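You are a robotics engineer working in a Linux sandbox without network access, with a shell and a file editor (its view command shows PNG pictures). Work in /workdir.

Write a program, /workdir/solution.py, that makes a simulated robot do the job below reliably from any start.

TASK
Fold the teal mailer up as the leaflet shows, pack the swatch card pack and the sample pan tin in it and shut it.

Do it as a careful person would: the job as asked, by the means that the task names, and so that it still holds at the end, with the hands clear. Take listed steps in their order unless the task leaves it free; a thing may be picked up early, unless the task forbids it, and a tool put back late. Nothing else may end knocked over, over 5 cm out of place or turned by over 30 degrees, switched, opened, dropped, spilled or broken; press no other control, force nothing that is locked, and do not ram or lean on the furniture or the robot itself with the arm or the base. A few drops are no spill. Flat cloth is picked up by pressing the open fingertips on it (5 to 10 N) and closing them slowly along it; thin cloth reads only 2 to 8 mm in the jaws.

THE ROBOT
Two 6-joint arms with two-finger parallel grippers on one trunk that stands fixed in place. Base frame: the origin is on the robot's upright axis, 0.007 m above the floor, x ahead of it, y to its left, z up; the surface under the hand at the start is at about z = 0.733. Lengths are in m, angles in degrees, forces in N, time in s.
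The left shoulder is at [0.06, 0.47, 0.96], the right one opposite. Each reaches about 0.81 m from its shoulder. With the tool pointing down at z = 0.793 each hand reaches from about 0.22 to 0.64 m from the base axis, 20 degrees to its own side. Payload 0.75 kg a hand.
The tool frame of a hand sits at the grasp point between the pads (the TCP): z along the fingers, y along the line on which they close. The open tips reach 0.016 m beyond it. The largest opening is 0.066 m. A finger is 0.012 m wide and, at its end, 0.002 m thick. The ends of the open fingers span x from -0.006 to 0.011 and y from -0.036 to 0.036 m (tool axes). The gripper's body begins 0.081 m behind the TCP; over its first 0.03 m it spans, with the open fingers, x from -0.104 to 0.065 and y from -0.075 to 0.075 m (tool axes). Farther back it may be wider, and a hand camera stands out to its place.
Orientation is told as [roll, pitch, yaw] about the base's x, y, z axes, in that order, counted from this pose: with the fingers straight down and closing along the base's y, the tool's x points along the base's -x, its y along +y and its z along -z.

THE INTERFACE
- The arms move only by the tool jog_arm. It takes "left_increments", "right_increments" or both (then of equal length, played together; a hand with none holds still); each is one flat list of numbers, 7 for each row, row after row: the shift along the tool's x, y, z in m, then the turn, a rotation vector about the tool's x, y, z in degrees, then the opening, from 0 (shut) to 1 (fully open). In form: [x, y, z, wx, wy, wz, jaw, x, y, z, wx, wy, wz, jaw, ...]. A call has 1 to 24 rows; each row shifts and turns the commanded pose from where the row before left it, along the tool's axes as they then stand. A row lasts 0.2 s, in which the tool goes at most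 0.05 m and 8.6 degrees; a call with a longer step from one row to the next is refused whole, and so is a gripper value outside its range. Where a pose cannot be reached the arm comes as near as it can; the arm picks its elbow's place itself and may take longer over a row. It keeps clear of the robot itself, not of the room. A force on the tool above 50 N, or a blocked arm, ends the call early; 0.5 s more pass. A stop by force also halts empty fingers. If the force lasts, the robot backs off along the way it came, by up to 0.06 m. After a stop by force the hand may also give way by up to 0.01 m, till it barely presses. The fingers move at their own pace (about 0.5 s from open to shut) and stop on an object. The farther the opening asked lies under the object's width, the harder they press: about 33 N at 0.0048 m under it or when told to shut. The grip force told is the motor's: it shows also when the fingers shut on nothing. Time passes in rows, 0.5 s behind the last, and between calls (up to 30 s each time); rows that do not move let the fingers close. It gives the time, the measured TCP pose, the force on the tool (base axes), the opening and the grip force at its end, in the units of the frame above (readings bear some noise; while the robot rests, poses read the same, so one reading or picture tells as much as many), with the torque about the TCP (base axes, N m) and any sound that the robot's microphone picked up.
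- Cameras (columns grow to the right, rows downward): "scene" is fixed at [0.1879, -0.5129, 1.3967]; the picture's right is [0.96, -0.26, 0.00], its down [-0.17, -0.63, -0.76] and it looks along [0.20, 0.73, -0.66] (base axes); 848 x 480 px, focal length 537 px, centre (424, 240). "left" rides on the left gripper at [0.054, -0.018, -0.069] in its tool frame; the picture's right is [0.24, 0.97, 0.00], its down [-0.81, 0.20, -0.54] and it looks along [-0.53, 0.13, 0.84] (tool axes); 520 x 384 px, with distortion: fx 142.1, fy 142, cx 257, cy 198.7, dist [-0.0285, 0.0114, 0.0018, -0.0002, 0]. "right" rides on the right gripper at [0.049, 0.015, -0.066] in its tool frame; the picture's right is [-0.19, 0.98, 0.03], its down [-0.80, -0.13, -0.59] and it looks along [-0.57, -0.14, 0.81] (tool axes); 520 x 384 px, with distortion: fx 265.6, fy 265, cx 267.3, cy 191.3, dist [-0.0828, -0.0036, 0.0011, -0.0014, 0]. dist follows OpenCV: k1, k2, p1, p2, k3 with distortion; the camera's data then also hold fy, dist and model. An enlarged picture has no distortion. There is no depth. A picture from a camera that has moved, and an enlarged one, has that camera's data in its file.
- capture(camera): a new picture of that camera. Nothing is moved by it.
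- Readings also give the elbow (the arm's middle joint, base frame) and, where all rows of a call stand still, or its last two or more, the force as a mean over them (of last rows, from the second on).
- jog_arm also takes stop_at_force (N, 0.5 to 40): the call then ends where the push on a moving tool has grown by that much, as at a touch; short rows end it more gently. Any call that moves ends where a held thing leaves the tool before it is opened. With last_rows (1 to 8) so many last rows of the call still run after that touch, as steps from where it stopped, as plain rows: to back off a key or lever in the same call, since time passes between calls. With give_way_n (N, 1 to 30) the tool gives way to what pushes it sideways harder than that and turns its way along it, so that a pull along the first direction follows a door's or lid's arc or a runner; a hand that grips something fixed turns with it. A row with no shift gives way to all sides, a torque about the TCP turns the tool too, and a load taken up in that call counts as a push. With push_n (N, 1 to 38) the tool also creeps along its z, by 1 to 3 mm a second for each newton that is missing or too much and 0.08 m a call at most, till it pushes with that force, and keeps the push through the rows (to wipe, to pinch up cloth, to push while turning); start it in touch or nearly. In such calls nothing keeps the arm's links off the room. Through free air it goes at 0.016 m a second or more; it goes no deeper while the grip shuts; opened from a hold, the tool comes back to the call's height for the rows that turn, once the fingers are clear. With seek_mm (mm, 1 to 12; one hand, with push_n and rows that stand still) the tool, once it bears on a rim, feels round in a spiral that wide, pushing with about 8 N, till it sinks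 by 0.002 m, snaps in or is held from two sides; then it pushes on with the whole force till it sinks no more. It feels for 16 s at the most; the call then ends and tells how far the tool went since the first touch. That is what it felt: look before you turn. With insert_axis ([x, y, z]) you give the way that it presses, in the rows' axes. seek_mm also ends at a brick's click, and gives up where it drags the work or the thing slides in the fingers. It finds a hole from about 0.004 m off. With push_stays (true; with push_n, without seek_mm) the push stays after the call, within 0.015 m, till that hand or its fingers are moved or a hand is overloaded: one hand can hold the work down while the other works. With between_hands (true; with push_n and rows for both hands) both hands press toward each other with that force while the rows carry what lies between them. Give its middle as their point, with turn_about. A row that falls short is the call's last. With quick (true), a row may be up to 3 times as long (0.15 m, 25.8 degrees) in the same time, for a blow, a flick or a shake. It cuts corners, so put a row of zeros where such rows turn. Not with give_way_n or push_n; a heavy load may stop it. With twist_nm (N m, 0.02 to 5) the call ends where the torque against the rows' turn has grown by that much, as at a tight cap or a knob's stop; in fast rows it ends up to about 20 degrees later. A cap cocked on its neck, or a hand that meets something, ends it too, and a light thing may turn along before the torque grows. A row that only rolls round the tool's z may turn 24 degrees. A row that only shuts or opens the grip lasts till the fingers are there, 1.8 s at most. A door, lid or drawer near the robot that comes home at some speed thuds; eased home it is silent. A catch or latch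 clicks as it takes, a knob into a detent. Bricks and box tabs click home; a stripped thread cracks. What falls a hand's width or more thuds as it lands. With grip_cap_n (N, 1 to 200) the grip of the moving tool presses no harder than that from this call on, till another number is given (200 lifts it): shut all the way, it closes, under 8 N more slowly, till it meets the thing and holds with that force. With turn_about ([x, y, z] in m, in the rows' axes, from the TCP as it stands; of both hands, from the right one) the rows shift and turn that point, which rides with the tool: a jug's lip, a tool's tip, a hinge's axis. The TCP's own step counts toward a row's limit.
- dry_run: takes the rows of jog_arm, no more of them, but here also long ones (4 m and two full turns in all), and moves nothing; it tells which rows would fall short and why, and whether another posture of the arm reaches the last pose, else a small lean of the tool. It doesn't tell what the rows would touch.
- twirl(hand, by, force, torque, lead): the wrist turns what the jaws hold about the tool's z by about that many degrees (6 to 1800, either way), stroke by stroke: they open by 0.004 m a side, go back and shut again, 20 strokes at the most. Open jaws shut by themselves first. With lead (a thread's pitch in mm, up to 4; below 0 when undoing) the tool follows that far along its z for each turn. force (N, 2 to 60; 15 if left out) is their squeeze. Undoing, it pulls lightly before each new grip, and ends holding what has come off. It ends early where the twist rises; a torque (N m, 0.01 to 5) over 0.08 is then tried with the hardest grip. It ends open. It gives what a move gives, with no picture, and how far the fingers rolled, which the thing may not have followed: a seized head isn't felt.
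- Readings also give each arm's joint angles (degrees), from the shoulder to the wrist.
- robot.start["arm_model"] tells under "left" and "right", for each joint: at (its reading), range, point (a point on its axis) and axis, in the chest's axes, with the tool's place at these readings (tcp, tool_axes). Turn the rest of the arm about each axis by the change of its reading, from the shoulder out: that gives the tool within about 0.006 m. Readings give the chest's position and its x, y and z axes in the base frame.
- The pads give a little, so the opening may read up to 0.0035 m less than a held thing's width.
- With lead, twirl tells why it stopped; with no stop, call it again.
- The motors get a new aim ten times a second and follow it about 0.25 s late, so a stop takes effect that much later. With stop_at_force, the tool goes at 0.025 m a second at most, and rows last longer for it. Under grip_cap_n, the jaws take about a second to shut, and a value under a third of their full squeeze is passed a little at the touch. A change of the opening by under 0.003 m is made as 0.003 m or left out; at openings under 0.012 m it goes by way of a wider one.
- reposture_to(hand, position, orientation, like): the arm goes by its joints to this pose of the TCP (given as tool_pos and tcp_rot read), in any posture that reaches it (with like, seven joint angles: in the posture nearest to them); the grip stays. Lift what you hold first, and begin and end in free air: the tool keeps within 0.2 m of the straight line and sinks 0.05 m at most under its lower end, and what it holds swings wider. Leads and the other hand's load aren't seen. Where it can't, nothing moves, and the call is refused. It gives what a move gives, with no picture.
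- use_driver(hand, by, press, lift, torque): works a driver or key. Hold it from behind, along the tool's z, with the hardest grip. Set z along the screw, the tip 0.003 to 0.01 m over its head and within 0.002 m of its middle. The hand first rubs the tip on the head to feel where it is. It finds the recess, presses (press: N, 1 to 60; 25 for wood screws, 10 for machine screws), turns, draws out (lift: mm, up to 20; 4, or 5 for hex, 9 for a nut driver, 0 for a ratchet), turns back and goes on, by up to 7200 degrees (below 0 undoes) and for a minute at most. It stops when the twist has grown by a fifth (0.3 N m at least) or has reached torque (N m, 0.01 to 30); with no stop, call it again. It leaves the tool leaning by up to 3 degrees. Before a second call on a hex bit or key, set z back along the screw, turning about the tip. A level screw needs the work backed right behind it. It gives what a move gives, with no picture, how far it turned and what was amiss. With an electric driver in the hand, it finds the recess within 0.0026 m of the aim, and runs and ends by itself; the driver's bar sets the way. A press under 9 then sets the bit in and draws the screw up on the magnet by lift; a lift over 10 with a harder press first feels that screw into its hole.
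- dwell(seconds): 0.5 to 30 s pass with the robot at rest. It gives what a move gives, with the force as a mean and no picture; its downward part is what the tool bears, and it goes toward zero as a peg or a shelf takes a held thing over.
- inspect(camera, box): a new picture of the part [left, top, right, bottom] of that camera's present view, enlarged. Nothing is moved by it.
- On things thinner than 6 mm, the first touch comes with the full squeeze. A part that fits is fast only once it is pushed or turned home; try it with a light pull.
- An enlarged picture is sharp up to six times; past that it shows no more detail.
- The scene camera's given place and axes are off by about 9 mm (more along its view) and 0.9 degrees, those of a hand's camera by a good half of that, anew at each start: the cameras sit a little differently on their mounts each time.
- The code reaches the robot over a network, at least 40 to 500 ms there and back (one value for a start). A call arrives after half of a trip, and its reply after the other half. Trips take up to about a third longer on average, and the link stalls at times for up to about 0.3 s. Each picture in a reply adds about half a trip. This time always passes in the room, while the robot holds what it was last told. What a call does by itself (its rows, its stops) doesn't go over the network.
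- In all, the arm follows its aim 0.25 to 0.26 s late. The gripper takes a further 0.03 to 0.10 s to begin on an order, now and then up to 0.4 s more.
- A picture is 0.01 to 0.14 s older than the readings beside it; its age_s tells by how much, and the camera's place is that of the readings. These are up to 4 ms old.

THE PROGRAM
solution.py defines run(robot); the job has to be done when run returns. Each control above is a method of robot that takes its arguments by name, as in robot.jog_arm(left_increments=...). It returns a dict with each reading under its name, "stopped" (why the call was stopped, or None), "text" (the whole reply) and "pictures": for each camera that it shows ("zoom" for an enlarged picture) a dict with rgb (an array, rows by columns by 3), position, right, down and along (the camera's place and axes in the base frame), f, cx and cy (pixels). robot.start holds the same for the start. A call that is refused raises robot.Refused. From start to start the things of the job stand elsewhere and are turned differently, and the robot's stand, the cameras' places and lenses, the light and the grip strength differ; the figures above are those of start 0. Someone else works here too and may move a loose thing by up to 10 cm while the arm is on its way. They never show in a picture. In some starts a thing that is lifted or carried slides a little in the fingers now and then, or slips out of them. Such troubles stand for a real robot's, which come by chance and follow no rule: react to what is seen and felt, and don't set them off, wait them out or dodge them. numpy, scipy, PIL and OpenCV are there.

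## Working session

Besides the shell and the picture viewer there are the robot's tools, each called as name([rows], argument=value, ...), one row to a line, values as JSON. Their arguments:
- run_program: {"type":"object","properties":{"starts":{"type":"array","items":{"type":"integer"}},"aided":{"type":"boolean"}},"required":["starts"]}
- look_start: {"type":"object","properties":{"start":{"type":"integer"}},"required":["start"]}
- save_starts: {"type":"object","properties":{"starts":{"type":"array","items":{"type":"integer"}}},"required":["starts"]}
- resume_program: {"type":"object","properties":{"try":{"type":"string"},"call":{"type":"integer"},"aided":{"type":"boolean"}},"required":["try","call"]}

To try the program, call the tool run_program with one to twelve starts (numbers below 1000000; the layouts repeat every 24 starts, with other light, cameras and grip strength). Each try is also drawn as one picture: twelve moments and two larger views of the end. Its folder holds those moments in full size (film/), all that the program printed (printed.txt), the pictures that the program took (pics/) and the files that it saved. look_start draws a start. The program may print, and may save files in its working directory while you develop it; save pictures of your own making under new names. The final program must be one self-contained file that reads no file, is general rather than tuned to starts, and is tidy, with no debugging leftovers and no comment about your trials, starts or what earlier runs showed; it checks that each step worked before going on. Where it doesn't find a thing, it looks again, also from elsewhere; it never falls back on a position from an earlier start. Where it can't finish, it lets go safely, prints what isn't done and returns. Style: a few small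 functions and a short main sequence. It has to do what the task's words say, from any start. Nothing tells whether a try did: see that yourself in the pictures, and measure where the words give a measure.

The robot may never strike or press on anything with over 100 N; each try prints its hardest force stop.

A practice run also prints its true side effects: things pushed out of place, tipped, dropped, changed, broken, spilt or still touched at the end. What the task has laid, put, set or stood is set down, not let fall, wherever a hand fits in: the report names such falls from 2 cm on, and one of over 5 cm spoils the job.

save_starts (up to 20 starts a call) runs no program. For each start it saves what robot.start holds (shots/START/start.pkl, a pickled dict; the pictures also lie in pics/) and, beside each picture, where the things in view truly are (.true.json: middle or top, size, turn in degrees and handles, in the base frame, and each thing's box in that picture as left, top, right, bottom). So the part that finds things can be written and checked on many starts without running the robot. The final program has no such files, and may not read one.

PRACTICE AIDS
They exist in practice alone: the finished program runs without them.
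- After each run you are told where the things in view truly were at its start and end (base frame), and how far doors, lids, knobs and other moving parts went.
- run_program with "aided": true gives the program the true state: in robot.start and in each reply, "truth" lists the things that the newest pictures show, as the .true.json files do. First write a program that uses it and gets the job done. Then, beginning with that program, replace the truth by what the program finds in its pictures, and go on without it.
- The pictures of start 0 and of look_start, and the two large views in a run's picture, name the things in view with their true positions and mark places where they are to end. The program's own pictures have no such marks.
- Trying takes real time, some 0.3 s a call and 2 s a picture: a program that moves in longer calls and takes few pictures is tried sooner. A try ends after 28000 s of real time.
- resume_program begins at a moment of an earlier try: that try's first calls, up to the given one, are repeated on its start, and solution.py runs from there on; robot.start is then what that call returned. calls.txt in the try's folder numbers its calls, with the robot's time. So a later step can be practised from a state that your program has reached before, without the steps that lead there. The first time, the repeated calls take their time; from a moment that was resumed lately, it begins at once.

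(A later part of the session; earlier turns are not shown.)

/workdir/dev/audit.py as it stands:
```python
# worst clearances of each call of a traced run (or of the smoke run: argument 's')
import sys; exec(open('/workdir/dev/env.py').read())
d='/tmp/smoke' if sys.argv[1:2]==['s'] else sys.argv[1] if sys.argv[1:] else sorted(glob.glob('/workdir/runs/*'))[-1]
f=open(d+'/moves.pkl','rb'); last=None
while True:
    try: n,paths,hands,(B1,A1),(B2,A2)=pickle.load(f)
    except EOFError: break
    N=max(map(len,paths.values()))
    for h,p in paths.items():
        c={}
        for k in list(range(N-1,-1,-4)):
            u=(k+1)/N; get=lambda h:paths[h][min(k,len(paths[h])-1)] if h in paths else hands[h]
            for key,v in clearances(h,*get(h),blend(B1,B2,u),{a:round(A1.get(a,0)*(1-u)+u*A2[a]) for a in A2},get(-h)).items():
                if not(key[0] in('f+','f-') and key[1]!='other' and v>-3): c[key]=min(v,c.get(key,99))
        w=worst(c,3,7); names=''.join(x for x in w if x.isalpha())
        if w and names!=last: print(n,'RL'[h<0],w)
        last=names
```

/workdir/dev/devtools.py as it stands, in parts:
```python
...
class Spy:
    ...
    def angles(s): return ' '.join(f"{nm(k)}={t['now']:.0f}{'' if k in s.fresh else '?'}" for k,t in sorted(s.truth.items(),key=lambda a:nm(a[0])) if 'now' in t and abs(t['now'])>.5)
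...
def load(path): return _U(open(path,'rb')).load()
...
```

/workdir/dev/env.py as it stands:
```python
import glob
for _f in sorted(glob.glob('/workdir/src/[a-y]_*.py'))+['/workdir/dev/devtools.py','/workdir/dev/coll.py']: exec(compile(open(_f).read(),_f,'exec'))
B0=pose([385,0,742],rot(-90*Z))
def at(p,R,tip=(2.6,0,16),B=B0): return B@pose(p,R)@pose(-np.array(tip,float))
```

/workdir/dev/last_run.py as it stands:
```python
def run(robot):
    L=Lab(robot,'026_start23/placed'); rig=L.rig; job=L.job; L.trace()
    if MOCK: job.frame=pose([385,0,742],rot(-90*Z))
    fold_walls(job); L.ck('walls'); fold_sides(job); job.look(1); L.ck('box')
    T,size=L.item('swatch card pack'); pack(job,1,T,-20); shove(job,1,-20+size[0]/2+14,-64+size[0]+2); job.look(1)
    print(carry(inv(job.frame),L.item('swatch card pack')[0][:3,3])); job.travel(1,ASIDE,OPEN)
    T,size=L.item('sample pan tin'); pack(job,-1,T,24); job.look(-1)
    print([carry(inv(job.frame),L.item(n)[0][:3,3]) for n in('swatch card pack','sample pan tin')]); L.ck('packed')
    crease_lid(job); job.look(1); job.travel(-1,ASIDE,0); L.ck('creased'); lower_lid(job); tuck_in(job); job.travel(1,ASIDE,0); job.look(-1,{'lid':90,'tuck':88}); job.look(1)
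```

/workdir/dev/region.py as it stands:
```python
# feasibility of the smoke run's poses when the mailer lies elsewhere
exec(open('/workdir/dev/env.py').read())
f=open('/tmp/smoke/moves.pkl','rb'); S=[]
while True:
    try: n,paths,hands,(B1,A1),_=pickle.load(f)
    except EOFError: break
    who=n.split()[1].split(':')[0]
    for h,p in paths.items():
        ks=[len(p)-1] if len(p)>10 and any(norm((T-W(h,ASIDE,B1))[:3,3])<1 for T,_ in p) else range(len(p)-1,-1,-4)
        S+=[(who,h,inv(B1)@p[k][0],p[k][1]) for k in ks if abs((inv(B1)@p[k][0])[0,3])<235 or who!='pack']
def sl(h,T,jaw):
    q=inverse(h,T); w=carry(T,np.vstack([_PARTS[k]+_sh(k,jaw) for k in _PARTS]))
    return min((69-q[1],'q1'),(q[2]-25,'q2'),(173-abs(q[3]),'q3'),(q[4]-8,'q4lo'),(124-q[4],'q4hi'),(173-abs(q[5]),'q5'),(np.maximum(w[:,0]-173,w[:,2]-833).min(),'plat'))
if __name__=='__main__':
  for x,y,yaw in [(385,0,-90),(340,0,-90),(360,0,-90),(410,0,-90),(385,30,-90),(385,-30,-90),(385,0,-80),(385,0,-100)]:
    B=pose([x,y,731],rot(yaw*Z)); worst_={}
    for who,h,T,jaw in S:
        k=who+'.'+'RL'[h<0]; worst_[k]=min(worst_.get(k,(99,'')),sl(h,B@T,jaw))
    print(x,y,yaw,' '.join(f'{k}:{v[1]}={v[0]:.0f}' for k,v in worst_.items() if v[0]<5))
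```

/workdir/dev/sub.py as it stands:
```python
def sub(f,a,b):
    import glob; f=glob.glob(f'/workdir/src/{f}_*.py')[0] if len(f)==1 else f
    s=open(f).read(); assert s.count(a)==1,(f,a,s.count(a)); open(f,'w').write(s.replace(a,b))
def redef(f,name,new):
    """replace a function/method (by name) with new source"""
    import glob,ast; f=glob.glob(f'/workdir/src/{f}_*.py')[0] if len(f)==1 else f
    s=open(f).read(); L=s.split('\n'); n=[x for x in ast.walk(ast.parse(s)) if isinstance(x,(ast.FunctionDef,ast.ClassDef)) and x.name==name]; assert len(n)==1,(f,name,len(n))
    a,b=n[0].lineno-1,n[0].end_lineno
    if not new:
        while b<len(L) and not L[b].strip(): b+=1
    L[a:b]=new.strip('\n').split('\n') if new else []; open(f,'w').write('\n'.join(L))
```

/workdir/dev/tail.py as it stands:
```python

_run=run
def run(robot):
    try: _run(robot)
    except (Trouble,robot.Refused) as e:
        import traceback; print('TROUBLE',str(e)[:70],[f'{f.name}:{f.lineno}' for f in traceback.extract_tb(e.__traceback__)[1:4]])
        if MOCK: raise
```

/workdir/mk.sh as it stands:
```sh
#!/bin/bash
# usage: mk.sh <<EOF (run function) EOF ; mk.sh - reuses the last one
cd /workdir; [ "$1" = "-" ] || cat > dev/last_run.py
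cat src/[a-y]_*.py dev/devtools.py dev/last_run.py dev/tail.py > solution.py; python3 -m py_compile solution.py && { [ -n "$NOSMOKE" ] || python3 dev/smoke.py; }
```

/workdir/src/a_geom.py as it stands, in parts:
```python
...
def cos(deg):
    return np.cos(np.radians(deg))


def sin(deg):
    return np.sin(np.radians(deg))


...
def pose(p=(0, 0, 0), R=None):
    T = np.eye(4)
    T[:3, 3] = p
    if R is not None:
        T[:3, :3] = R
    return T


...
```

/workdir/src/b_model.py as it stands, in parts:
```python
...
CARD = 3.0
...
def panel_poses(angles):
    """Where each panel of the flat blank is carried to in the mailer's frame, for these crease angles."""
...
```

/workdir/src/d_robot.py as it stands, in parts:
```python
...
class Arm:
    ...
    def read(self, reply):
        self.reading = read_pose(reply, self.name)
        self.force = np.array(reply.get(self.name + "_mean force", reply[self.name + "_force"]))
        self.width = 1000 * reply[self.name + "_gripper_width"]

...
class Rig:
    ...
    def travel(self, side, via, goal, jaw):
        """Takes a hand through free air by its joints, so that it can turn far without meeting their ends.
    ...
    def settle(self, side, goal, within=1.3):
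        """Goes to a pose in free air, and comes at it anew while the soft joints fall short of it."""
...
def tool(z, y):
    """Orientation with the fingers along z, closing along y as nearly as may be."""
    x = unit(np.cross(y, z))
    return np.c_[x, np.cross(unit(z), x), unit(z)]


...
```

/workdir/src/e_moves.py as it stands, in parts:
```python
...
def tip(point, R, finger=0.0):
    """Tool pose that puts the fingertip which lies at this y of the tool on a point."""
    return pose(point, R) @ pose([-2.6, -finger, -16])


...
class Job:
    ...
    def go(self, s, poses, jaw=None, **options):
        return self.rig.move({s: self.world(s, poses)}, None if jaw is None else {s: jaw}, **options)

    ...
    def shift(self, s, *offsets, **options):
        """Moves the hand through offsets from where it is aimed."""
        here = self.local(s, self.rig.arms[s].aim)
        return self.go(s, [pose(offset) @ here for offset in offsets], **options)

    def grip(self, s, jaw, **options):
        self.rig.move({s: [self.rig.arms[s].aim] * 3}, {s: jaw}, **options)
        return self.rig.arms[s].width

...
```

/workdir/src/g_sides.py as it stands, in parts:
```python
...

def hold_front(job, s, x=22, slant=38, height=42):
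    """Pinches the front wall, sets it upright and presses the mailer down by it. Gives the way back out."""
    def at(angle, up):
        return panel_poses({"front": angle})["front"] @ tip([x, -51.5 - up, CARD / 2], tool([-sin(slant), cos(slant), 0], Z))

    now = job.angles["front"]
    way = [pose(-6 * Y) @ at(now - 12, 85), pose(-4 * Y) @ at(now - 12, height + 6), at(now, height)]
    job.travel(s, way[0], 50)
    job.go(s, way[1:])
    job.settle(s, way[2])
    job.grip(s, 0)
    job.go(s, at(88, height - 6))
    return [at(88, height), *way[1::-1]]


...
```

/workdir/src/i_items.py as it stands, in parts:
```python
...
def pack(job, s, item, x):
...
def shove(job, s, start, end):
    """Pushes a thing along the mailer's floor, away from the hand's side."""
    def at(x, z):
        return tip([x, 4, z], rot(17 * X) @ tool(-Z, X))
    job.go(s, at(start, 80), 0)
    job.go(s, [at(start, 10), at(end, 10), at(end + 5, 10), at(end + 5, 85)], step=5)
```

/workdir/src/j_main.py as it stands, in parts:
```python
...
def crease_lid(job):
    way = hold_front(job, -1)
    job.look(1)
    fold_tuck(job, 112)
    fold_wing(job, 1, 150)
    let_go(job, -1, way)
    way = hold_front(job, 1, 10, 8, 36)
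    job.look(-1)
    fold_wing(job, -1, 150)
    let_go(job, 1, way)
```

```bash
cd /workdir && python3 - <<'E'
exec(open('dev/sub.py').read())
redef('g','hold_front','''
def hold_front(job, s, x=22, slant=38, height=42, entry=88):
    """Pinches the front wall, sets it upright and presses the mailer down by it. Gives the way back out."""
    def at(angle, up):
        return panel_poses({"front": angle})["front"] @ tip([x, -51.5 - up, CARD / 2], tool([-sin(slant), cos(slant), 0], Z))

    out = pose(52 * (cos(entry) - cos(job.angles["front"])) * Y)
    way = [out @ at(entry, 85), out @ at(entry, height + 6), at(88, height)]
    job.travel(s, way[0], 56)
    job.go(s, way[1:])
    job.settle(s, way[2])
    job.grip(s, 0)
    job.go(s, at(88, height - 6))
    return [at(88, height), at(entry, height + 6), at(entry, 85)]
''')
sub('j','hold_front(job, 1, 10, 8, 36)','hold_front(job, 1, 10, 8, 36, 72)')
E
./mk.sh -; python3 dev/audit.py s | cut -c1-90 | head -50
```

```text
smoke ok 372 []
88 start_wall:667 R d405/table=3
90 start_wall:669 R d405/table=5 d405/Rinn=7
101 overbend_wall:684 R f-/Rfe=-5
102 overbend_wall:685 R rail/Rinn=2 rail/table=5
119 overbend_wall:684 R f+/Rbe=-5
120 overbend_wall:685 R rail/Rinn=2 rail/table=5
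124 overbend_wall:688 R f+/Rbe=-3
133 fold_ear:735 R cam/Rfe=5 d405/Rwin=7
161 hold_front:713 R f-/front=-4
188 stand_back_wall:748 L rail/Lwin=5 joint/q1=4
189 stand_back_wall:749 L f+/Lwin=-11 rail/Lwin=-1 cam/Lwin=3
218 roll_inner:787 L d405/tuck=-1
226 roll_inner:792 L cam/front=5 cam/Lfe=7
227 roll_inner:795 L cam/front=4 cam/Lfe=5 rail/front=6
241 let_go:719 R f-/front=-4
251 hold_front:713 L f+/front=-4
278 roll_inner:787 R d405/tuck=-4
284 roll_inner:792 R f+/front=-4
330 run:1071 R cam/tuck=-5 rail/tuck=6
352 run:1073 L cam/tuck=-7 rail/tuck=4
369 fold_tuck:838 R f+/tuck=-6
388 let_go:721 L rail/tuck=-0
423 lower_lid:860 R f-/tuck=-6 f+/tuck=-5
424 lower_lid:861 L f+/tuck=-12 f-/tuck=-10 f+/Lwin=-6
425 lower_lid:862 L f-/tuck=-11 rail/tuck=-8 cam/tuck=2
426 lower_lid:863 L f-/tuck=-6 f+/Lwin=-4 rail/tuck=-15
430 tuck_in:873 L f+/Lwin=-5 rail/tuck=-15 body/tuck=-8
431 tuck_in:873 L f+/Lwin=-6 rail/tuck=-15 body/tuck=-13
432 tuck_in:873 L f+/Lwin=-5 body/tuck=-17 rail/tuck=-16
434 tuck_in:875 L f+/Lwin=-6 body/Lwin=-20 body/tuck=-17
436 tuck_in:877 L f-/tuck=-9 rail/tuck=-11 body/tuck=1
```

```bash
cd /workdir && python3 - <<'E'
exec(open('dev/sub.py').read())
sub('i','''at(end + 5, 85)], step=5)
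''','''at(end + 5, 85)], step=5)
    job.shift(s, [30, -25, 10], [190, -25, 30])
''')
sub('dev/last_run.py','pack(job,-1,T,24);','pack(job,-1,T,24); job.shift(-1,[30,-17,10],[190,-17,30]);')
E
./mk.sh -
```

```text
smoke ok 372 []
```

resume_program(try="026_start23", call=44, aided=true)

```text
start 23: the program ran to its end; ended at 1779 s after 486 calls; force stops 0; side effects: none; picture: runs/053_start23/film.png
truly, at the start (base frame, m): teal mailer middle [0.37, 0.098, 0.749], turned -97.0 degrees; swatch card pack middle [0.332, -0.267, 0.756], turned 110.0 degrees; teal mailer inside top [0.374, 0.097, 0.751], turned -97.0 degrees; sample pan tin middle [0.589, 0.262, 0.758], turned -125.0 degrees; teal mailer right inner wall middle [0.349, -0.077, 0.749], turned to -0.0 degrees (shut 90.0, open 0.0); teal mailer right wall top middle [0.353, -0.046, 0.749], turned to -0.0 degrees (shut 90.0, open 0.0); teal mailer right outer wall middle [0.357, -0.014, 0.749], turned to -0.0 degrees (shut 90.0, open 0.0); teal mailer right front ear middle [0.279, 0.005, 0.749], turned to -0.0 degrees (shut 90.0, open 0.0); teal mailer right back ear middle [0.436, -0.013, 0.749], turned to 0.0 degrees (shut 90.0, open 0.0); teal mailer right lid wing middle [0.518, -0.013, 0.749], turned to 0.0 degrees (shut 90.0, open 0.0); teal mailer left front ear middle [0.303, 0.209, 0.749], turned to -0.0 degrees (shut 90.0, open 0.0); teal mailer front wall middle [0.29, 0.107, 0.749], turned to -0.0 degrees (shut 90.0, open 0.0); teal mailer back wall middle [0.45, 0.088, 0.749], turned to -0.0 degrees (shut 90.0, open 0.0); teal mailer left outer wall middle [0.383, 0.21, 0.749], turned to -0.0 degrees (shut 90.0, open 0.0); teal mailer left wall top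 middle [0.387, 0.242, 0.749], turned to -0.0 degrees (shut 90.0, open 0.0); teal mailer left inner wall middle [0.391, 0.273, 0.749], turned to -0.0 degrees (shut 90.0, open 0.0)
truly, at the end (base frame, m): teal mailer middle [0.411, 0.023, 0.749], turned -86.0 degrees; swatch card pack middle [0.413, 0.062, 0.759], turned -175.0 degrees; teal mailer inside top [0.415, 0.023, 0.751], turned -86.0 degrees; sample pan tin middle [0.415, 0.0, 0.761], turned -176.0 degrees; teal mailer right inner wall middle [0.419, -0.087, 0.814], turned to 48.4 degrees (shut 90.0, open 0.0); teal mailer left inner wall middle [0.405, 0.123, 0.807], turned to 57.8 degrees (shut 90.0, open 0.0); teal mailer left lid wing middle [0.491, 0.121, 0.852], turned to -1.0 degrees (shut 90.0, open 0.0); teal mailer right lid wing middle [0.499, -0.064, 0.853], turned to 10.8 degrees (shut 90.0, open 0.0); teal mailer left wall top middle [0.403, 0.149, 0.792], turned to 54.7 degrees (shut 90.0, open 0.0); teal mailer right wall top middle [0.42, -0.105, 0.79], turned to 43.1 degrees (shut 90.0, open 0.0); teal mailer tuck flap middle [0.488, 0.028, 0.917], turned to 61.9 degrees (shut 90.0, open 0.0); teal mailer left front ear middle [0.375, 0.102, 0.778], turned to 87.3 degrees (shut 90.0, open 0.0); teal mailer left outer wall middle [0.404, 0.128, 0.769], turned to 41.6 degrees (shut 90.0, open 0.0); teal mailer right front ear middle [0.386, -0.062, 0.778], turned to 83.4 degrees (shut 90.0, open 0.0); teal mailer right outer wall middle [0.418, -0.083, 0.768], turned to 39.4 degrees (shut 90.0, open 0.0); teal mailer left back ear middle [0.447, 0.107, 0.784], turned to 86.4 degrees (shut 90.0, open 0.0)
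truly, parts that move: teal mailer right inner wall turns from 90 (shut) to 0 (open) degrees: -0 at the start, -0 to 92.7 on the way, 48.4 at the end; teal mailer right wall top turns from 90 (shut) to 0 (open) degrees: -0 at the start, -0.1 to 82.9 on the way, 43.1 at the end; teal mailer right outer wall turns from 90 (shut) to 0 (open) degrees: -0 at the start, -0 to 90.5 on the way, 39.4 at the end; teal mailer right front ear turns from 90 (shut) to 0 (open) degrees: -0 at the start, -22.2 to 139.8 on the way, 83.4 at the end; teal mailer right back ear turns from 90 (shut) to 0 (open) degrees: 0 at the start, -21.7 to 140.8 on the way, 83.9 at the end; teal mailer right lid wing turns from 90 (shut) to 0 (open) degrees: 0 at the start, -3.3 to 10.8 on the way, 10.8 at the end; teal mailer left front ear turns from 90 (shut) to 0 (open) degrees: -0 at the start, -23.4 to 149 on the way, 87.3 at the end; teal mailer front wall turns from 90 (shut) to 0 (open) degrees: -0 at the start, -0.1 to 144.8 on the way, 86.8 at the end
CHECKPOINT walls call 185 t 616.4
CHECKPOINT box call 370 t 1243.1
[-39.1   4.3   3.5]
[array([-39.1,   4.3,   3.5]), array([23. ,  2.4,  4. ])]
CHECKPOINT packed call 425 t 1403.1
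CHECKPOINT creased call 502 t 1678.6
```

```bash
cd /workdir && ./lg | awk '$1>=186 && $1<=370' | grep -E "=|#" | cut -c1-125; grep -i -n "click" runs/053_start23/calls.txt | cut -c1-100 | head
```

```text
192 R(22 -53 43) e(-1 2 0) F(4 -4 3) w2 box(-1 3 1 y0 t0) front=88
200 L(-51 38 40) e(-1 -1 -4) F(-6 -7 4) w0 box(-1 0 0 y0 t0) Lbe=144 back=68
202 L(-105 34 41) e(-1 -2 -5) F(-4 -8 4) w0 box(-1 0 0 y0 t0) Lbe=86
211 L(-51 -28 35) e(-2 1 -3) F(3 8 -5) w0 box(0 0 0 y0 t0) Lfe=148
213 L(-105 -23 35) e(0 -1 -3) F(3 8 -5) w0 box(0 0 0 y0 t0) Lfe=89
223 L(-64 90 39) e(0 -1 -5) F(-5 -15 4) w0 box(0 1 0 y0 t0) back=86
237 L(-162 -27 8) e(-10 2 1) F(-17 -15 14) w66 box(-1 0 0 y0 t0) Ltop=1
239 L(-149 -27 43) e(-11 4 1) F(-13 -7 1) w66 box(0 0 0 y0 t0) Linn=25 Ltop=14
241 L(-173 -27 50) e(0 1 1) F(5 7 -4) w66 box(0 0 0 y0 t0) Linn=14 Ltop=0 front=89
247 L(-54 0 89) e(-3 1 -3) F(-8 -6 3) w0 box(1 1 0 y-1 t0) Lbe=90 Linn=34 Lout=90 Ltop=18
249 L(-145 0 42) e(1 -2 -3) F(-4 -7 4) w0 box(1 1 0 y-1 t0) Lbe=87 Linn=18 Lout=51 Ltop=8
250 L(-81 0 72) e(-2 1 -4) F(-7 -7 3) w0 box(0 1 0 y-1 t0) Lbe=90 Lout=90 Ltop=10
251 L(-68 0 53) e(-5 11 8) F(-18 -11 18) w0 box(1 1 0 y-1 t0) Lbe=101 Lfe=111 Ltop=88
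253 L(-145 0 50) e(0 0 -3) F(2 3 2) w0 box(1 1 0 y-1 t0) Lbe=87 Lfe=89 Lout=41 Ltop=53 back=84
255 L(-69 -2 73) e(-2 0 -5) F(-5 -7 3) w66 box(1 1 0 y-1 t0) Lbe=88 Lout=84
258 L(-77 0 21) e(2 4 6) F(7 6 -2) w19 box(1 1 0 y-1 t0) Linn=76 Lout=89 Ltop=89 front=87
259 L(-81 0 20) e(4 4 7) F(9 7 -4) w16 box(1 1 0 y-1 t0) Linn=90 Ltop=79
260 L(-81 0 20) e(4 4 7) F(9 7 -4) w15 box(1 1 0 y-1 t0) Linn=91
263 L(-81 0 12) e(5 4 15) F(-7 -9 19) w15 box(1 1 0 y-1 t0) Linn=94 Ltop=76
264 L(-81 0 8) e(5 4 19) F(-11 -13 23) w16 box(1 1 0 y-1 t0) Lbe=90 Lout=90
268 L(-81 0 20) e(2 3 2) F(9 8 -4) w16 box(-2 -1 3 y1 t3) Linn=96 Lout=89 front=89
269 L(-81 0 20) e(2 2 2) F(0 0 1) w30 box(-2 -1 3 y1 t3) Linn=99 Ltop=74
272 L(-160 -35 205) e(1 -1 1) F(-1 -1 -5) w66 box(-2 -1 1 y1 t0) Lbe=87 Linn=58 Lout=53 Ltop=54 front=86
278 L(-77 0 68) e(-1 1 1) F(2 1 3) w0 box(0 0 0 y0 t0) Linn=59 Lout=50 Ltop=56
280 L(-77 0 68) e(1 0 1) F(3 2 3) w0 box(0 0 0 y0 t0) Lout=49
281 L(-77 0 68) e(0 0 -1) F(-1 1 2) w0 box(0 0 0 y0 t0) Linn=60 Ltop=57
282 L(-77 0 80) e(2 -1 0) F(-2 -1 -5) w0 box(0 0 0 y0 t0) Lfe=87 Linn=58 Lout=52 Ltop=53
287 R(22 -53 43) e(-1 1 3) F(6 -5 4) w2 box(-1 3 2 y1 t2) front=84
295 L(-22 -53 43) e(1 0 3) F(-4 -5 3) w56 box(-2 4 0 y0 t0) Ltop=55
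297 L(-22 -53 43) e(1 0 1) F(-5 -7 3) w56 box(-2 5 1 y-1 t0) Lout=50
298 L(-22 -53 43) e(0 0 0) F(-6 -6 3) w56 box(-3 5 1 y-1 t0) Linn=59 Lout=48
300 L(-22 -53 37) e(0 3 6) F(-11 -8 12) w3 box(-3 4 0 y0 t0) front=87
313 R(162 -27 13) e(8 3 -3) F(10 -1 -4) w66 box(-1 1 1 y1 t0) Lout=47 front=89
314 R(149 -27 43) e(11 4 -1) F(16 -7 2) w66 box(-1 1 0 y1 t0) Rinn=21 Rtop=13
316 R(173 -27 50) e(-1 0 1) F(-6 7 -3) w66 box(-1 1 0 y1 t0) Rinn=12 Rtop=-0
322 R(54 0 89) e(0 2 3) F(8 -6 2) w0 box(-1 1 0 y1 t0) Rbe=90 Rfe=90 Rinn=32 Rout=90 Rtop=14
324 R(145 0 42) e(-1 1 5) F(3 -5 4) w0 box(-1 1 0 y1 t0) Rbe=84 Rfe=85 Rinn=16 Rout=51 Rtop=1
325 R(81 0 72) e(0 2 4) F(6 -5 3) w0 box(-1 1 0 y1 t0) Rbe=90 Rfe=90 Rout=90
326 R(68 0 53) e(-2 3 10) F(7 -6 8) w0 box(-1 1 0 y1 t0) Rinn=27 Rtop=70 back=82
328 R(145 0 50) e(-2 1 3) F(0 1 3) w0 box(-1 1 0 y1 t0) Rbe=84 Rfe=85 Rinn=16 Rout=52 Rtop=42
330 R(69 -2 73) e(-1 2 4) F(6 -5 3) w66 box(-1 1 0 y1 t0) Rbe=89 Rfe=89 Rout=87
333 R(74 7 40) e(0 0 0) F(0 -1 4) w19 box(-1 2 1 y1 t0) Rbe=92 Rfe=92 Rinn=75 Rout=90 Rtop=83
334 R(81 0 20) e(-6 8 19) F(-1 1 21) w13 box(-1 3 0 y1 t0) Rbe=90 Rfe=90 Rinn=92 Rtop=76
343 R(81 0 20) e(-2 5 6) F(-7 7 -5) w16 box(3 -3 1 y0 t0) Rout=89 Rtop=78
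344 R(81 0 20) e(-2 3 5) F(-7 6 -4) w30 box(3 -3 1 y0 t0) Rinn=86 Rtop=74
345 R(81 0 80) e(-3 0 3) F(0 -1 -5) w30 box(1 0 1 y1 t0) Lout=46 Rbe=84 Rfe=85 Rinn=56 Rout=55 Rtop=48
347 R(160 -35 205) e(0 1 3) F(0 0 -4) w66 box(1 0 1 y1 t0) Rfe=84 Rinn=44 Rout=40
351 R(77 0 100) e(-4 0 4) F(8 -4 1) w0 box(0 0 1 y0 t0) Rtop=37
359 R(160 -35 205) e(-1 1 5) F(0 1 -4) w66 box(0 0 1 y0 t0) Rinn=42
363 L(-22 -53 43) e(1 0 2) F(4 4 -4) w50 box(-4 1 0 y0 t0) Linn=58 front=87
366 L(-240 -10 110) e(0 -1 3) F(4 9 -1) w66 box(-4 1 0 y0 t0) Rtop=35
```

```bash
cd /workdir && grep -E "=|#" runs/049_start23/log.txt | sed "s/-0\([ )]\)/0\1/g" | cut -c1-120 | head -24
```

```text
194 L(-122 121 74) e(0 -1 -4) F(-4 -15 3) w0 box(0 0 1 y0 t1) Lbe=84 Lfe=90 Rbe=83 Rfe=81 back=70 front=88
196 L(-64 90 39) e(-1 -2 -4) F(-5 -15 5) w0 box(0 0 1 y0 t1) back=86
# raise_side
209 L(-149 -27 43) e(-8 5 2) F(-12 -6 2) w66 box(2 1 1 y-1 t0) Linn=28 Lout=-2 Ltop=14
211 L(-173 -27 50) e(2 2 3) F(5 7 -3) w66 box(2 1 1 y-1 t0) Linn=16 Ltop=0
213 L(-214 0 45) e(0 -2 -2) F(0 3 3) w0 box(1 1 1 y-1 t0) Rfe=80
217 L(-54 0 89) e(-3 0 -2) F(-8 -7 3) w0 box(2 1 1 y-1 t0) Lbe=90 Linn=33 Lout=90 Ltop=17 back=84
219 L(-145 0 42) e(0 -1 -1) F(-5 -6 3) w0 box(2 2 1 y-1 t0) Lbe=84 Linn=17 Lout=51 Ltop=8
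# crease_top
220 L(-81 0 72) e(-1 0 -2) F(-5 -6 3) w0 box(2 1 1 y-1 t0) Lbe=89 Lout=90
221 L(-68 0 53) e(-2 4 9) F(-19 -11 18) w0 box(4 4 1 y-3 t0) Lbe=98 Lfe=111 Lout=91 Ltop=88 Rfe=79
223 L(-145 0 50) e(0 -1 -1) F(2 2 2) w0 box(4 4 1 y-3 t0) Lbe=84 Lfe=90 Lout=48 Ltop=52
# roll_inner
225 L(-69 -2 73) e(-2 0 -5) F(-7 -6 3) w66 box(4 3 1 y-3 t0) Lbe=88 Lout=80 back=83
228 L(-77 0 21) e(4 1 5) F(8 4 1) w19 box(4 3 0 y-2 t0) Lbe=89 Linn=80 Lout=89 Ltop=85 Rfe=77
229 L(-81 0 20) e(6 1 5) F(9 5 1) w15 box(4 3 0 y-2 t0) Linn=94 Ltop=77
230 L(-81 0 20) e(5 1 5) F(8 3 0) w12 box(4 3 0 y-2 t0) Linn=103 Ltop=71
231 L(-81 0 20) e(4 2 5) F(3 1 0) w9 box(4 4 1 y-3 t0) Linn=109
233 L(-81 0 12) e(4 2 13) F(-5 -8 17) w9 box(4 4 0 y-3 t0) Lout=90
236 L(-81 0 0) e(5 3 24) F(-21 -23 33) w9 box(4 4 0 y-3 t0) Linn=103 Ltop=78
237 L(-81 0 -2) e(5 4 26) F(-24 -24 35) w9 box(4 4 0 y-3 t0) Linn=101 Ltop=80
238 L(-81 0 20) e(3 2 3) F(9 6 -1) w9 box(3 3 1 y-2 t0) Linn=99 Ltop=82 back=88
240 L(-81 0 80) e(2 1 3) F(-1 -1 -4) w30 box(3 3 1 y-2 t0) Rfe=76
# press_top
```

```bash
cd /workdir; for r in 037 038 039 040 041 042 043 044 045 046; do echo "== $r"; grep -E "Linn|Ltop" runs/${r}_start23/log.txt | sed "s/-0\([ )]\)/0\1/g; s/ box([^)]*)//; s/ [LR][bf]e=[0-9-]*//g; s/ \(back\|front\)=[0-9]*//g; s/ F([^)]*)//" | tail -n +1 | awk 'NR>3' | head -13 | cut -c5-80 | paste -sd'|'; done
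```

```text
== 037
L(-157 0 65) e(-2 1 0) w0 Linn=42 Lout=16 Ltop=14|L(-136 0 62) e(-2 1 -1) w0 Linn=73 Lout=13|L(-114 0 68) e(-2 1 -1) w13 Linn=92 Lout=22 Ltop=12|L(-87 1 67) e(-2 1 0) w23 Linn=110 Lout=35|L(-78 1 61) e(-2 1 3) w26 Linn=113 Lout=40 Ltop=11
== 038
L(-150 0 65) e(-1 -2 -2) w0 Linn=18 Lout=51 Ltop=7|L(-76 0 70) e(-3 2 1) w0 Linn=22 Ltop=19|L(-70 0 67) e(-5 3 2) w0 Ltop=42|L(-68 0 60) e(0 5 5) w0 Linn=24 Ltop=69|L(-68 0 53) e(1 5 7) w0 Ltop=89|L(-72 0 70) e(0 2 0) w0 Linn=20 Lout=82 Ltop=60|L(-100 0 72) e(0 1 0) w0 Lout=59 Ltop=54|L(-127 1 56) e(1 0 0) w45 Lout=42 Ltop=61|L(-100 1 66) e(-1 0 -2) w45 Lout=61 Ltop=58|L(-73 1 65) e(-1 1 -1) w39 Linn=18 Lout=86 Ltop=53|L(-68 2 50) e(1 2 1) w39 Linn=24 Lout=90 Ltop=81|L(-71 0 37) e(2 4 5) w30 Linn=44 Ltop=91|L(-80 0 24) e(4 5 17) w16 Linn=70
== 039
L(-75 0 28) e(0 1 2) w22 Linn=71 Ltop=89|L(-78 0 26) e(1 1 4) w18 Linn=80 Ltop=85|L(-81 0 25) e(3 0 5) w16 Linn=88 Ltop=80|L(-81 0 22) e(3 1 8) w14 Linn=97 Ltop=74|L(-81 0 16) e(3 1 14) w14 Linn=98 Ltop=73|L(-81 0 16) e(2 0 3) w20 Linn=93 Ltop=77|L(-81 0 76) e(0 1 0) w30 Linn=59 Lout=52 Ltop=54
== 040
L(-75 0 36) e(0 0 0) w22 Linn=68 Lout=90 Ltop=89
== 041
L(-73 0 21) e(0 1 2) w25 Linn=71 Ltop=88|L(-77 0 19) e(1 1 4) w20 Linn=82 Ltop=84|L(-81 0 18) e(1 1 5) w10 Linn=108 Ltop=70|L(-81 0 18) e(0 1 5) w8 Ltop=71|L(-81 0 23) e(0 3 2) w11 Linn=117 Ltop=61|L(-81 0 18) e(-2 2 5) w9 Linn=111 Ltop=69|L(-81 0 18) e(-1 2 4) w20 Linn=102 Ltop=71|L(-81 0 18) e(-2 2 3) w29 Linn=97 Lout=89|L(-81 0 78) e(0 -2 -1) w30 Linn=64 Lout=52 Ltop=52
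== 042
L(-81 -1 18) e(-1 4 8) w12 Linn=106 Ltop=74|L(-84 -1 18) e(2 3 8) w12 Linn=110 Ltop=70|L(-81 0 20) e(2 4 7) w8 Linn=120 Ltop=60|L(-81 0 20) e(3 3 7) w20 Linn=107 Ltop=63|L(-81 0 20) e(3 3 7) w30 Linn=100|L(-81 0 80) e(2 2 4) w30 Linn=66 Lout=52 Ltop=50
== 043

== 044

== 045
L(-80 0 14) e(2 3 10) w25 Linn=104
== 046
L(-76 0 59) e(1 0 5) w0 Linn=88 Ltop=91|L(-76 0 57) e(2 0 5) w0 Linn=86 Ltop=94|L(-76 0 60) e(0 -1 1) w0 Ltop=93
```

```bash
cd /workdir && ./lg | awk '($1>=255 && $1<=270)||($1>=329 && $1<=345)' | cut -c1-100; sed -n '331,335p' runs/053_start23/calls.txt | cut -c1-50,  2>/dev/null || sed -n '331,335p' runs/053_start23/calls.txt | awk '{print substr($0,1,50) " ... " substr($0,length($0)-150)}'; ./lg | awk '{for(i=1;i<=NF;i++) if($i ~ /^e\(/){z=$(i+2); gsub(/\)/,"",z); h=substr($2,1,1); printf "%s%s ", (h==p?"":" "$1 h":"), z; p=h}}' | fold -w 200
```

```text
255 L(-69 -2 73) e(-2 0 -5) F(-5 -7 3) w66 box(1 1 0 y-1 t0) Lbe=88 Lout=84
258 L(-77 0 21) e(2 4 6) F(7 6 -2) w19 box(1 1 0 y-1 t0) Linn=76 Lout=89 Ltop=89 front=87
259 L(-81 0 20) e(4 4 7) F(9 7 -4) w16 box(1 1 0 y-1 t0) Linn=90 Ltop=79
260 L(-81 0 20) e(4 4 7) F(9 7 -4) w15 box(1 1 0 y-1 t0) Linn=91
261 L(-81 0 20) e(4 4 7) F(8 6 -3) w16 box(1 1 0 y-1 t0) 
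262 L(-81 0 16) e(4 4 11) F(0 -2 11) w16 box(1 1 0 y-1 t0) 
263 L(-81 0 12) e(5 4 15) F(-7 -9 19) w15 box(1 1 0 y-1 t0) Linn=94 Ltop=76
264 L(-81 0 8) e(5 4 19) F(-11 -13 23) w16 box(1 1 0 y-1 t0) Lbe=90 Lout=90
265 L(-81 0 4) e(5 5 20) F(-11 -10 21) w16 box(1 1 0 y-1 t0) 
266 L(-81 0 0) e(6 7 22) F(-11 -10 22) w17 box(1 1 0 y-1 t0) 
267 L(-81 0 -2) e(6 8 21) F(-12 -11 22) w17 box(1 1 0 y-1 t0) 
268 L(-81 0 20) e(2 3 2) F(9 8 -4) w16 box(-2 -1 3 y1 t3) Linn=96 Lout=89 front=89
269 L(-81 0 20) e(2 2 2) F(0 0 1) w30 box(-2 -1 3 y1 t3) Linn=99 Ltop=74
270 L(-81 0 80) e(1 2 3) F(-2 -1 -5) w30 box(-2 -1 3 y1 t3) 
330 R(69 -2 73) e(-1 2 4) F(6 -5 3) w66 box(-1 1 0 y1 t0) Rbe=89 Rfe=89 Rout=87
333 R(74 7 40) e(0 0 0) F(0 -1 4) w19 box(-1 2 1 y1 t0) Rbe=92 Rfe=92 Rinn=75 Rout=90 Rtop=83
334 R(81 0 20) e(-6 8 19) F(-1 1 21) w13 box(-1 3 0 y1 t0) Rbe=90 Rfe=90 Rinn=92 Rtop=76
335 R(81 0 20) e(-6 8 19) F(-1 1 20) w13 box(-1 3 0 y1 t0) 
336 R(81 0 20) e(-6 8 19) F(4 -1 18) w14 box(-1 3 0 y1 t0) 
337 R(81 0 16) e(-6 8 23) F(5 -3 21) w14 box(-1 3 0 y1 t0) 
338 R(81 0 12) e(-6 8 27) F(8 -5 24) w14 box(-1 3 0 y1 t0) 
339 R(81 0 8) e(-6 9 29) F(14 -9 25) w15 box(-1 3 1 y1 t0) 
340 R(81 0 4) e(-6 10 29) F(14 -7 24) w15 box(-1 3 1 y1 t0) 
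341 R(81 0 0) e(-7 12 27) F(10 -6 23) w17 box(-2 3 1 y1 t0) 
342 R(81 0 -2) e(-7 12 28) F(12 -6 24) w17 box(-2 3 1 y1 t0) 
343 R(81 0 20) e(-2 5 6) F(-7 7 -5) w16 box(3 -3 1 y0 t0) Rout=89 Rtop=78
344 R(81 0 20) e(-2 3 5) F(-7 6 -4) w30 box(3 -3 1 y0 t0) Rinn=86 Rtop=74
345 R(81 0 80) e(-3 0 3) F(0 -1 -5) w30 box(1 0 1 y1 t0) Lout=46 Rbe=84 Rfe=85 Rinn=56 Rout=55 Rtop=
331 1159.8 s jog_arm ... 331 1159.8 s jog_arm
332 1165.6 s jog_arm ... 332 1165.6 s jog_arm
333 1168.2 s jog_arm ... 333 1168.2 s jog_arm
334 1171.2 s jog_arm ... 334 1171.2 s jog_arm
335 1172.6 s jog_arm ... 335 1172.6 s jog_arm
 47L:-4 -2 -1 0 -1 5 7 8  55R:0 -1 -1 -1 0 1 3 2 1 -4 -4 -1 -2 -2 -1 -1 -1 2 -1 0 -2 -4 -1 -2 -2 1 0 0 -1 1 3 2 1 -4 -3 -1 -2 -1 0 -2 0 -1 -1 -1 -5 1 -3 -3 0 0 2 6 6 -1 -2 -3 -1 -2 -2 0 -2 -1 -1 1 6 5
 0 -1 -4 0 -2 -3 -4 -4 -5 0 -3 -3 -2 -6 -5 -2  180L:2 2 -2 2  185R:-1 2 -2 -2 -2 -1 0 6  194L:0 -3 -4 -4 -5 -4 -1 -3 -4 -3 -3 -3 0 -4 -3 -5 -4 0 -2 -3 1 1 2 4 2 1 -2 1 1 -3 -3 -1 -3 -3 -4 8 -3 -5 6 7 
7 7 11 15 19 20 22 21 2 2 3 1 3 3 1 -1 1 -1 0 3  287R:3 4 4 2  294L:3 3 3 1 0 0 6  301R:3 3 3 -1 0 0 2 4 2 1 -3 -1 1 2 3 -1 3 5 4 10 3 4 0 19 19 19 23 27 29 29 27 28 6 5 3 3 4 2 1 2 2 -1 0 5  362L:2 2
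 3 3  367R:7 7 3 3 3 -1 0 2 1 1 2 5 6 6 0 0 2 -4 5 4 6 5 5 3  403L:2 0 0 -1 -2 -2 0 2 1 1 1 0 0 0 2 3 4  425R:3 4  428L:2 1 1 1 1 6  434R:5 6 7 0 -1 5 2 0 -1 5 4 5 5 5 5 5 0 4 7  466L:3 5 2 2  473R:7 
7 7 1 1 7  479L:2 -1 0 -3 -1 4  492R:1 1 3 6 6  501L:0  502R:7 0 8 7 1 0  509L:2 3 3  512R:1 0 5 4 2 4 2 4 4 3  519L:21 2  523R:8  525L:2  528R:6 
```

```bash
cd /workdir && for h in R L; do ./lg | grep -E "$h\(-?(160 -35 205|240 -10 110)\)" | sed -E 's/ [RL]\(-?([12])[^)]*\) e/:\1/; s/ F.*//' | paste -sd' '; done; grep -v jog_arm runs/053_start23/calls.txt | head -3; grep -c . runs/053_start23/calls.txt; python3 - <<'E'
import pickle
st=pickle.load(open('/workdir/shots/23/start.pkl','rb')); print([k for k in st]); print(st['text'][:900])
E
```

```text
55:1(-1 1 0) 84:1(0 2 -1) 114:1(-1 3 1) 134:1(1 2 -1) 155:1(-1 1 0) 166:1(1 0 0) 177:1(1 1 -2) 185:1(0 1 -1) 291:2(0 0 2) 301:1(0 2 3) 347:1(0 1 3) 359:1(-1 1 5) 367:1(-2 0 7) 396:1(1 2 5) 399:2(-1 2 3) 425:2(-1 2 3) 434:1(0 1 5) 449:1(0 1 5) 463:1(0 1 7) 497:2(-1 0 6) 498:1(0 0 6) 523:2(-3 2 8) 528:1(0 -1 6)
184:2(0 2 2) 185:1(0 1 -1) 194:1(-1 1 0) 205:1(-2 2 -1) 216:1(-1 2 0) 227:1(-1 0 0) 272:1(1 -1 1) 284:1(1 0 3) 366:2(0 -1 3) 422:1(0 1 4) 425:2(-1 2 3) 470:2(-1 0 2) 479:1(0 2 2) 489:1(-1 3 4) 501:2(1 0 0) 502:1(-1 0 7) 525:1(0 2 2)
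3 5.1 s capture
5 8.7 s capture
7 12.7 s capture
530
['stopped', 'text', 't', 'left_tool_pos', 'left_tcp_rot', 'left_force', 'left_moment', 'left_gripper_width', 'left_grip_force', 'left_joint angles', 'left_elbow', 'right_tool_pos', 'right_tcp_rot', 'right_force', 'right_moment', 'right_gripper_width', 'right_grip_force', 'right_joint angles', 'right_elbow', 'chest position', 'chest axes', 'pictures', 'arm_model']
t: 0.0
left_tool_pos: [0.3168, 0.1588, 1.0612]
left_tcp_rot: [0.7, 0.5, -0.1]
left_force: [-0.1, -0.5, -0.1]
left_moment: [-0.01, 0.02, 0.03]
left_gripper_width: 0.066
left_grip_force: 0.1
left_joint angles: [50.5, 9.2, 0.0, 78.1, 0.0, 93.6, 50.4]
left_elbow: [0.1279, 0.388, 1.247]
right_tool_pos: [0.3362, -0.1086, 0.9798]
right_tcp_rot: [-0.5, 0.5, 0.0]
right_force: [0.6, -0.8, 0.2]
right_moment: [-0.01, 0.01, -0.04]
right_gripper_width: 0.066
right_grip_force: 0.1
right_joint angles: [52.5, 20.4, 0.0, 77.5, 0.1, 82.9, 52.4]
right_elbow: [0.157, -0.343, 1.2199]
chest position: [0.0, 0.0001, 0.96]
chest axes: [[1.0, 0.0, 0.0], [0.0, 1.0, 0.0], [0.0, 0.0, 1.0]]
```

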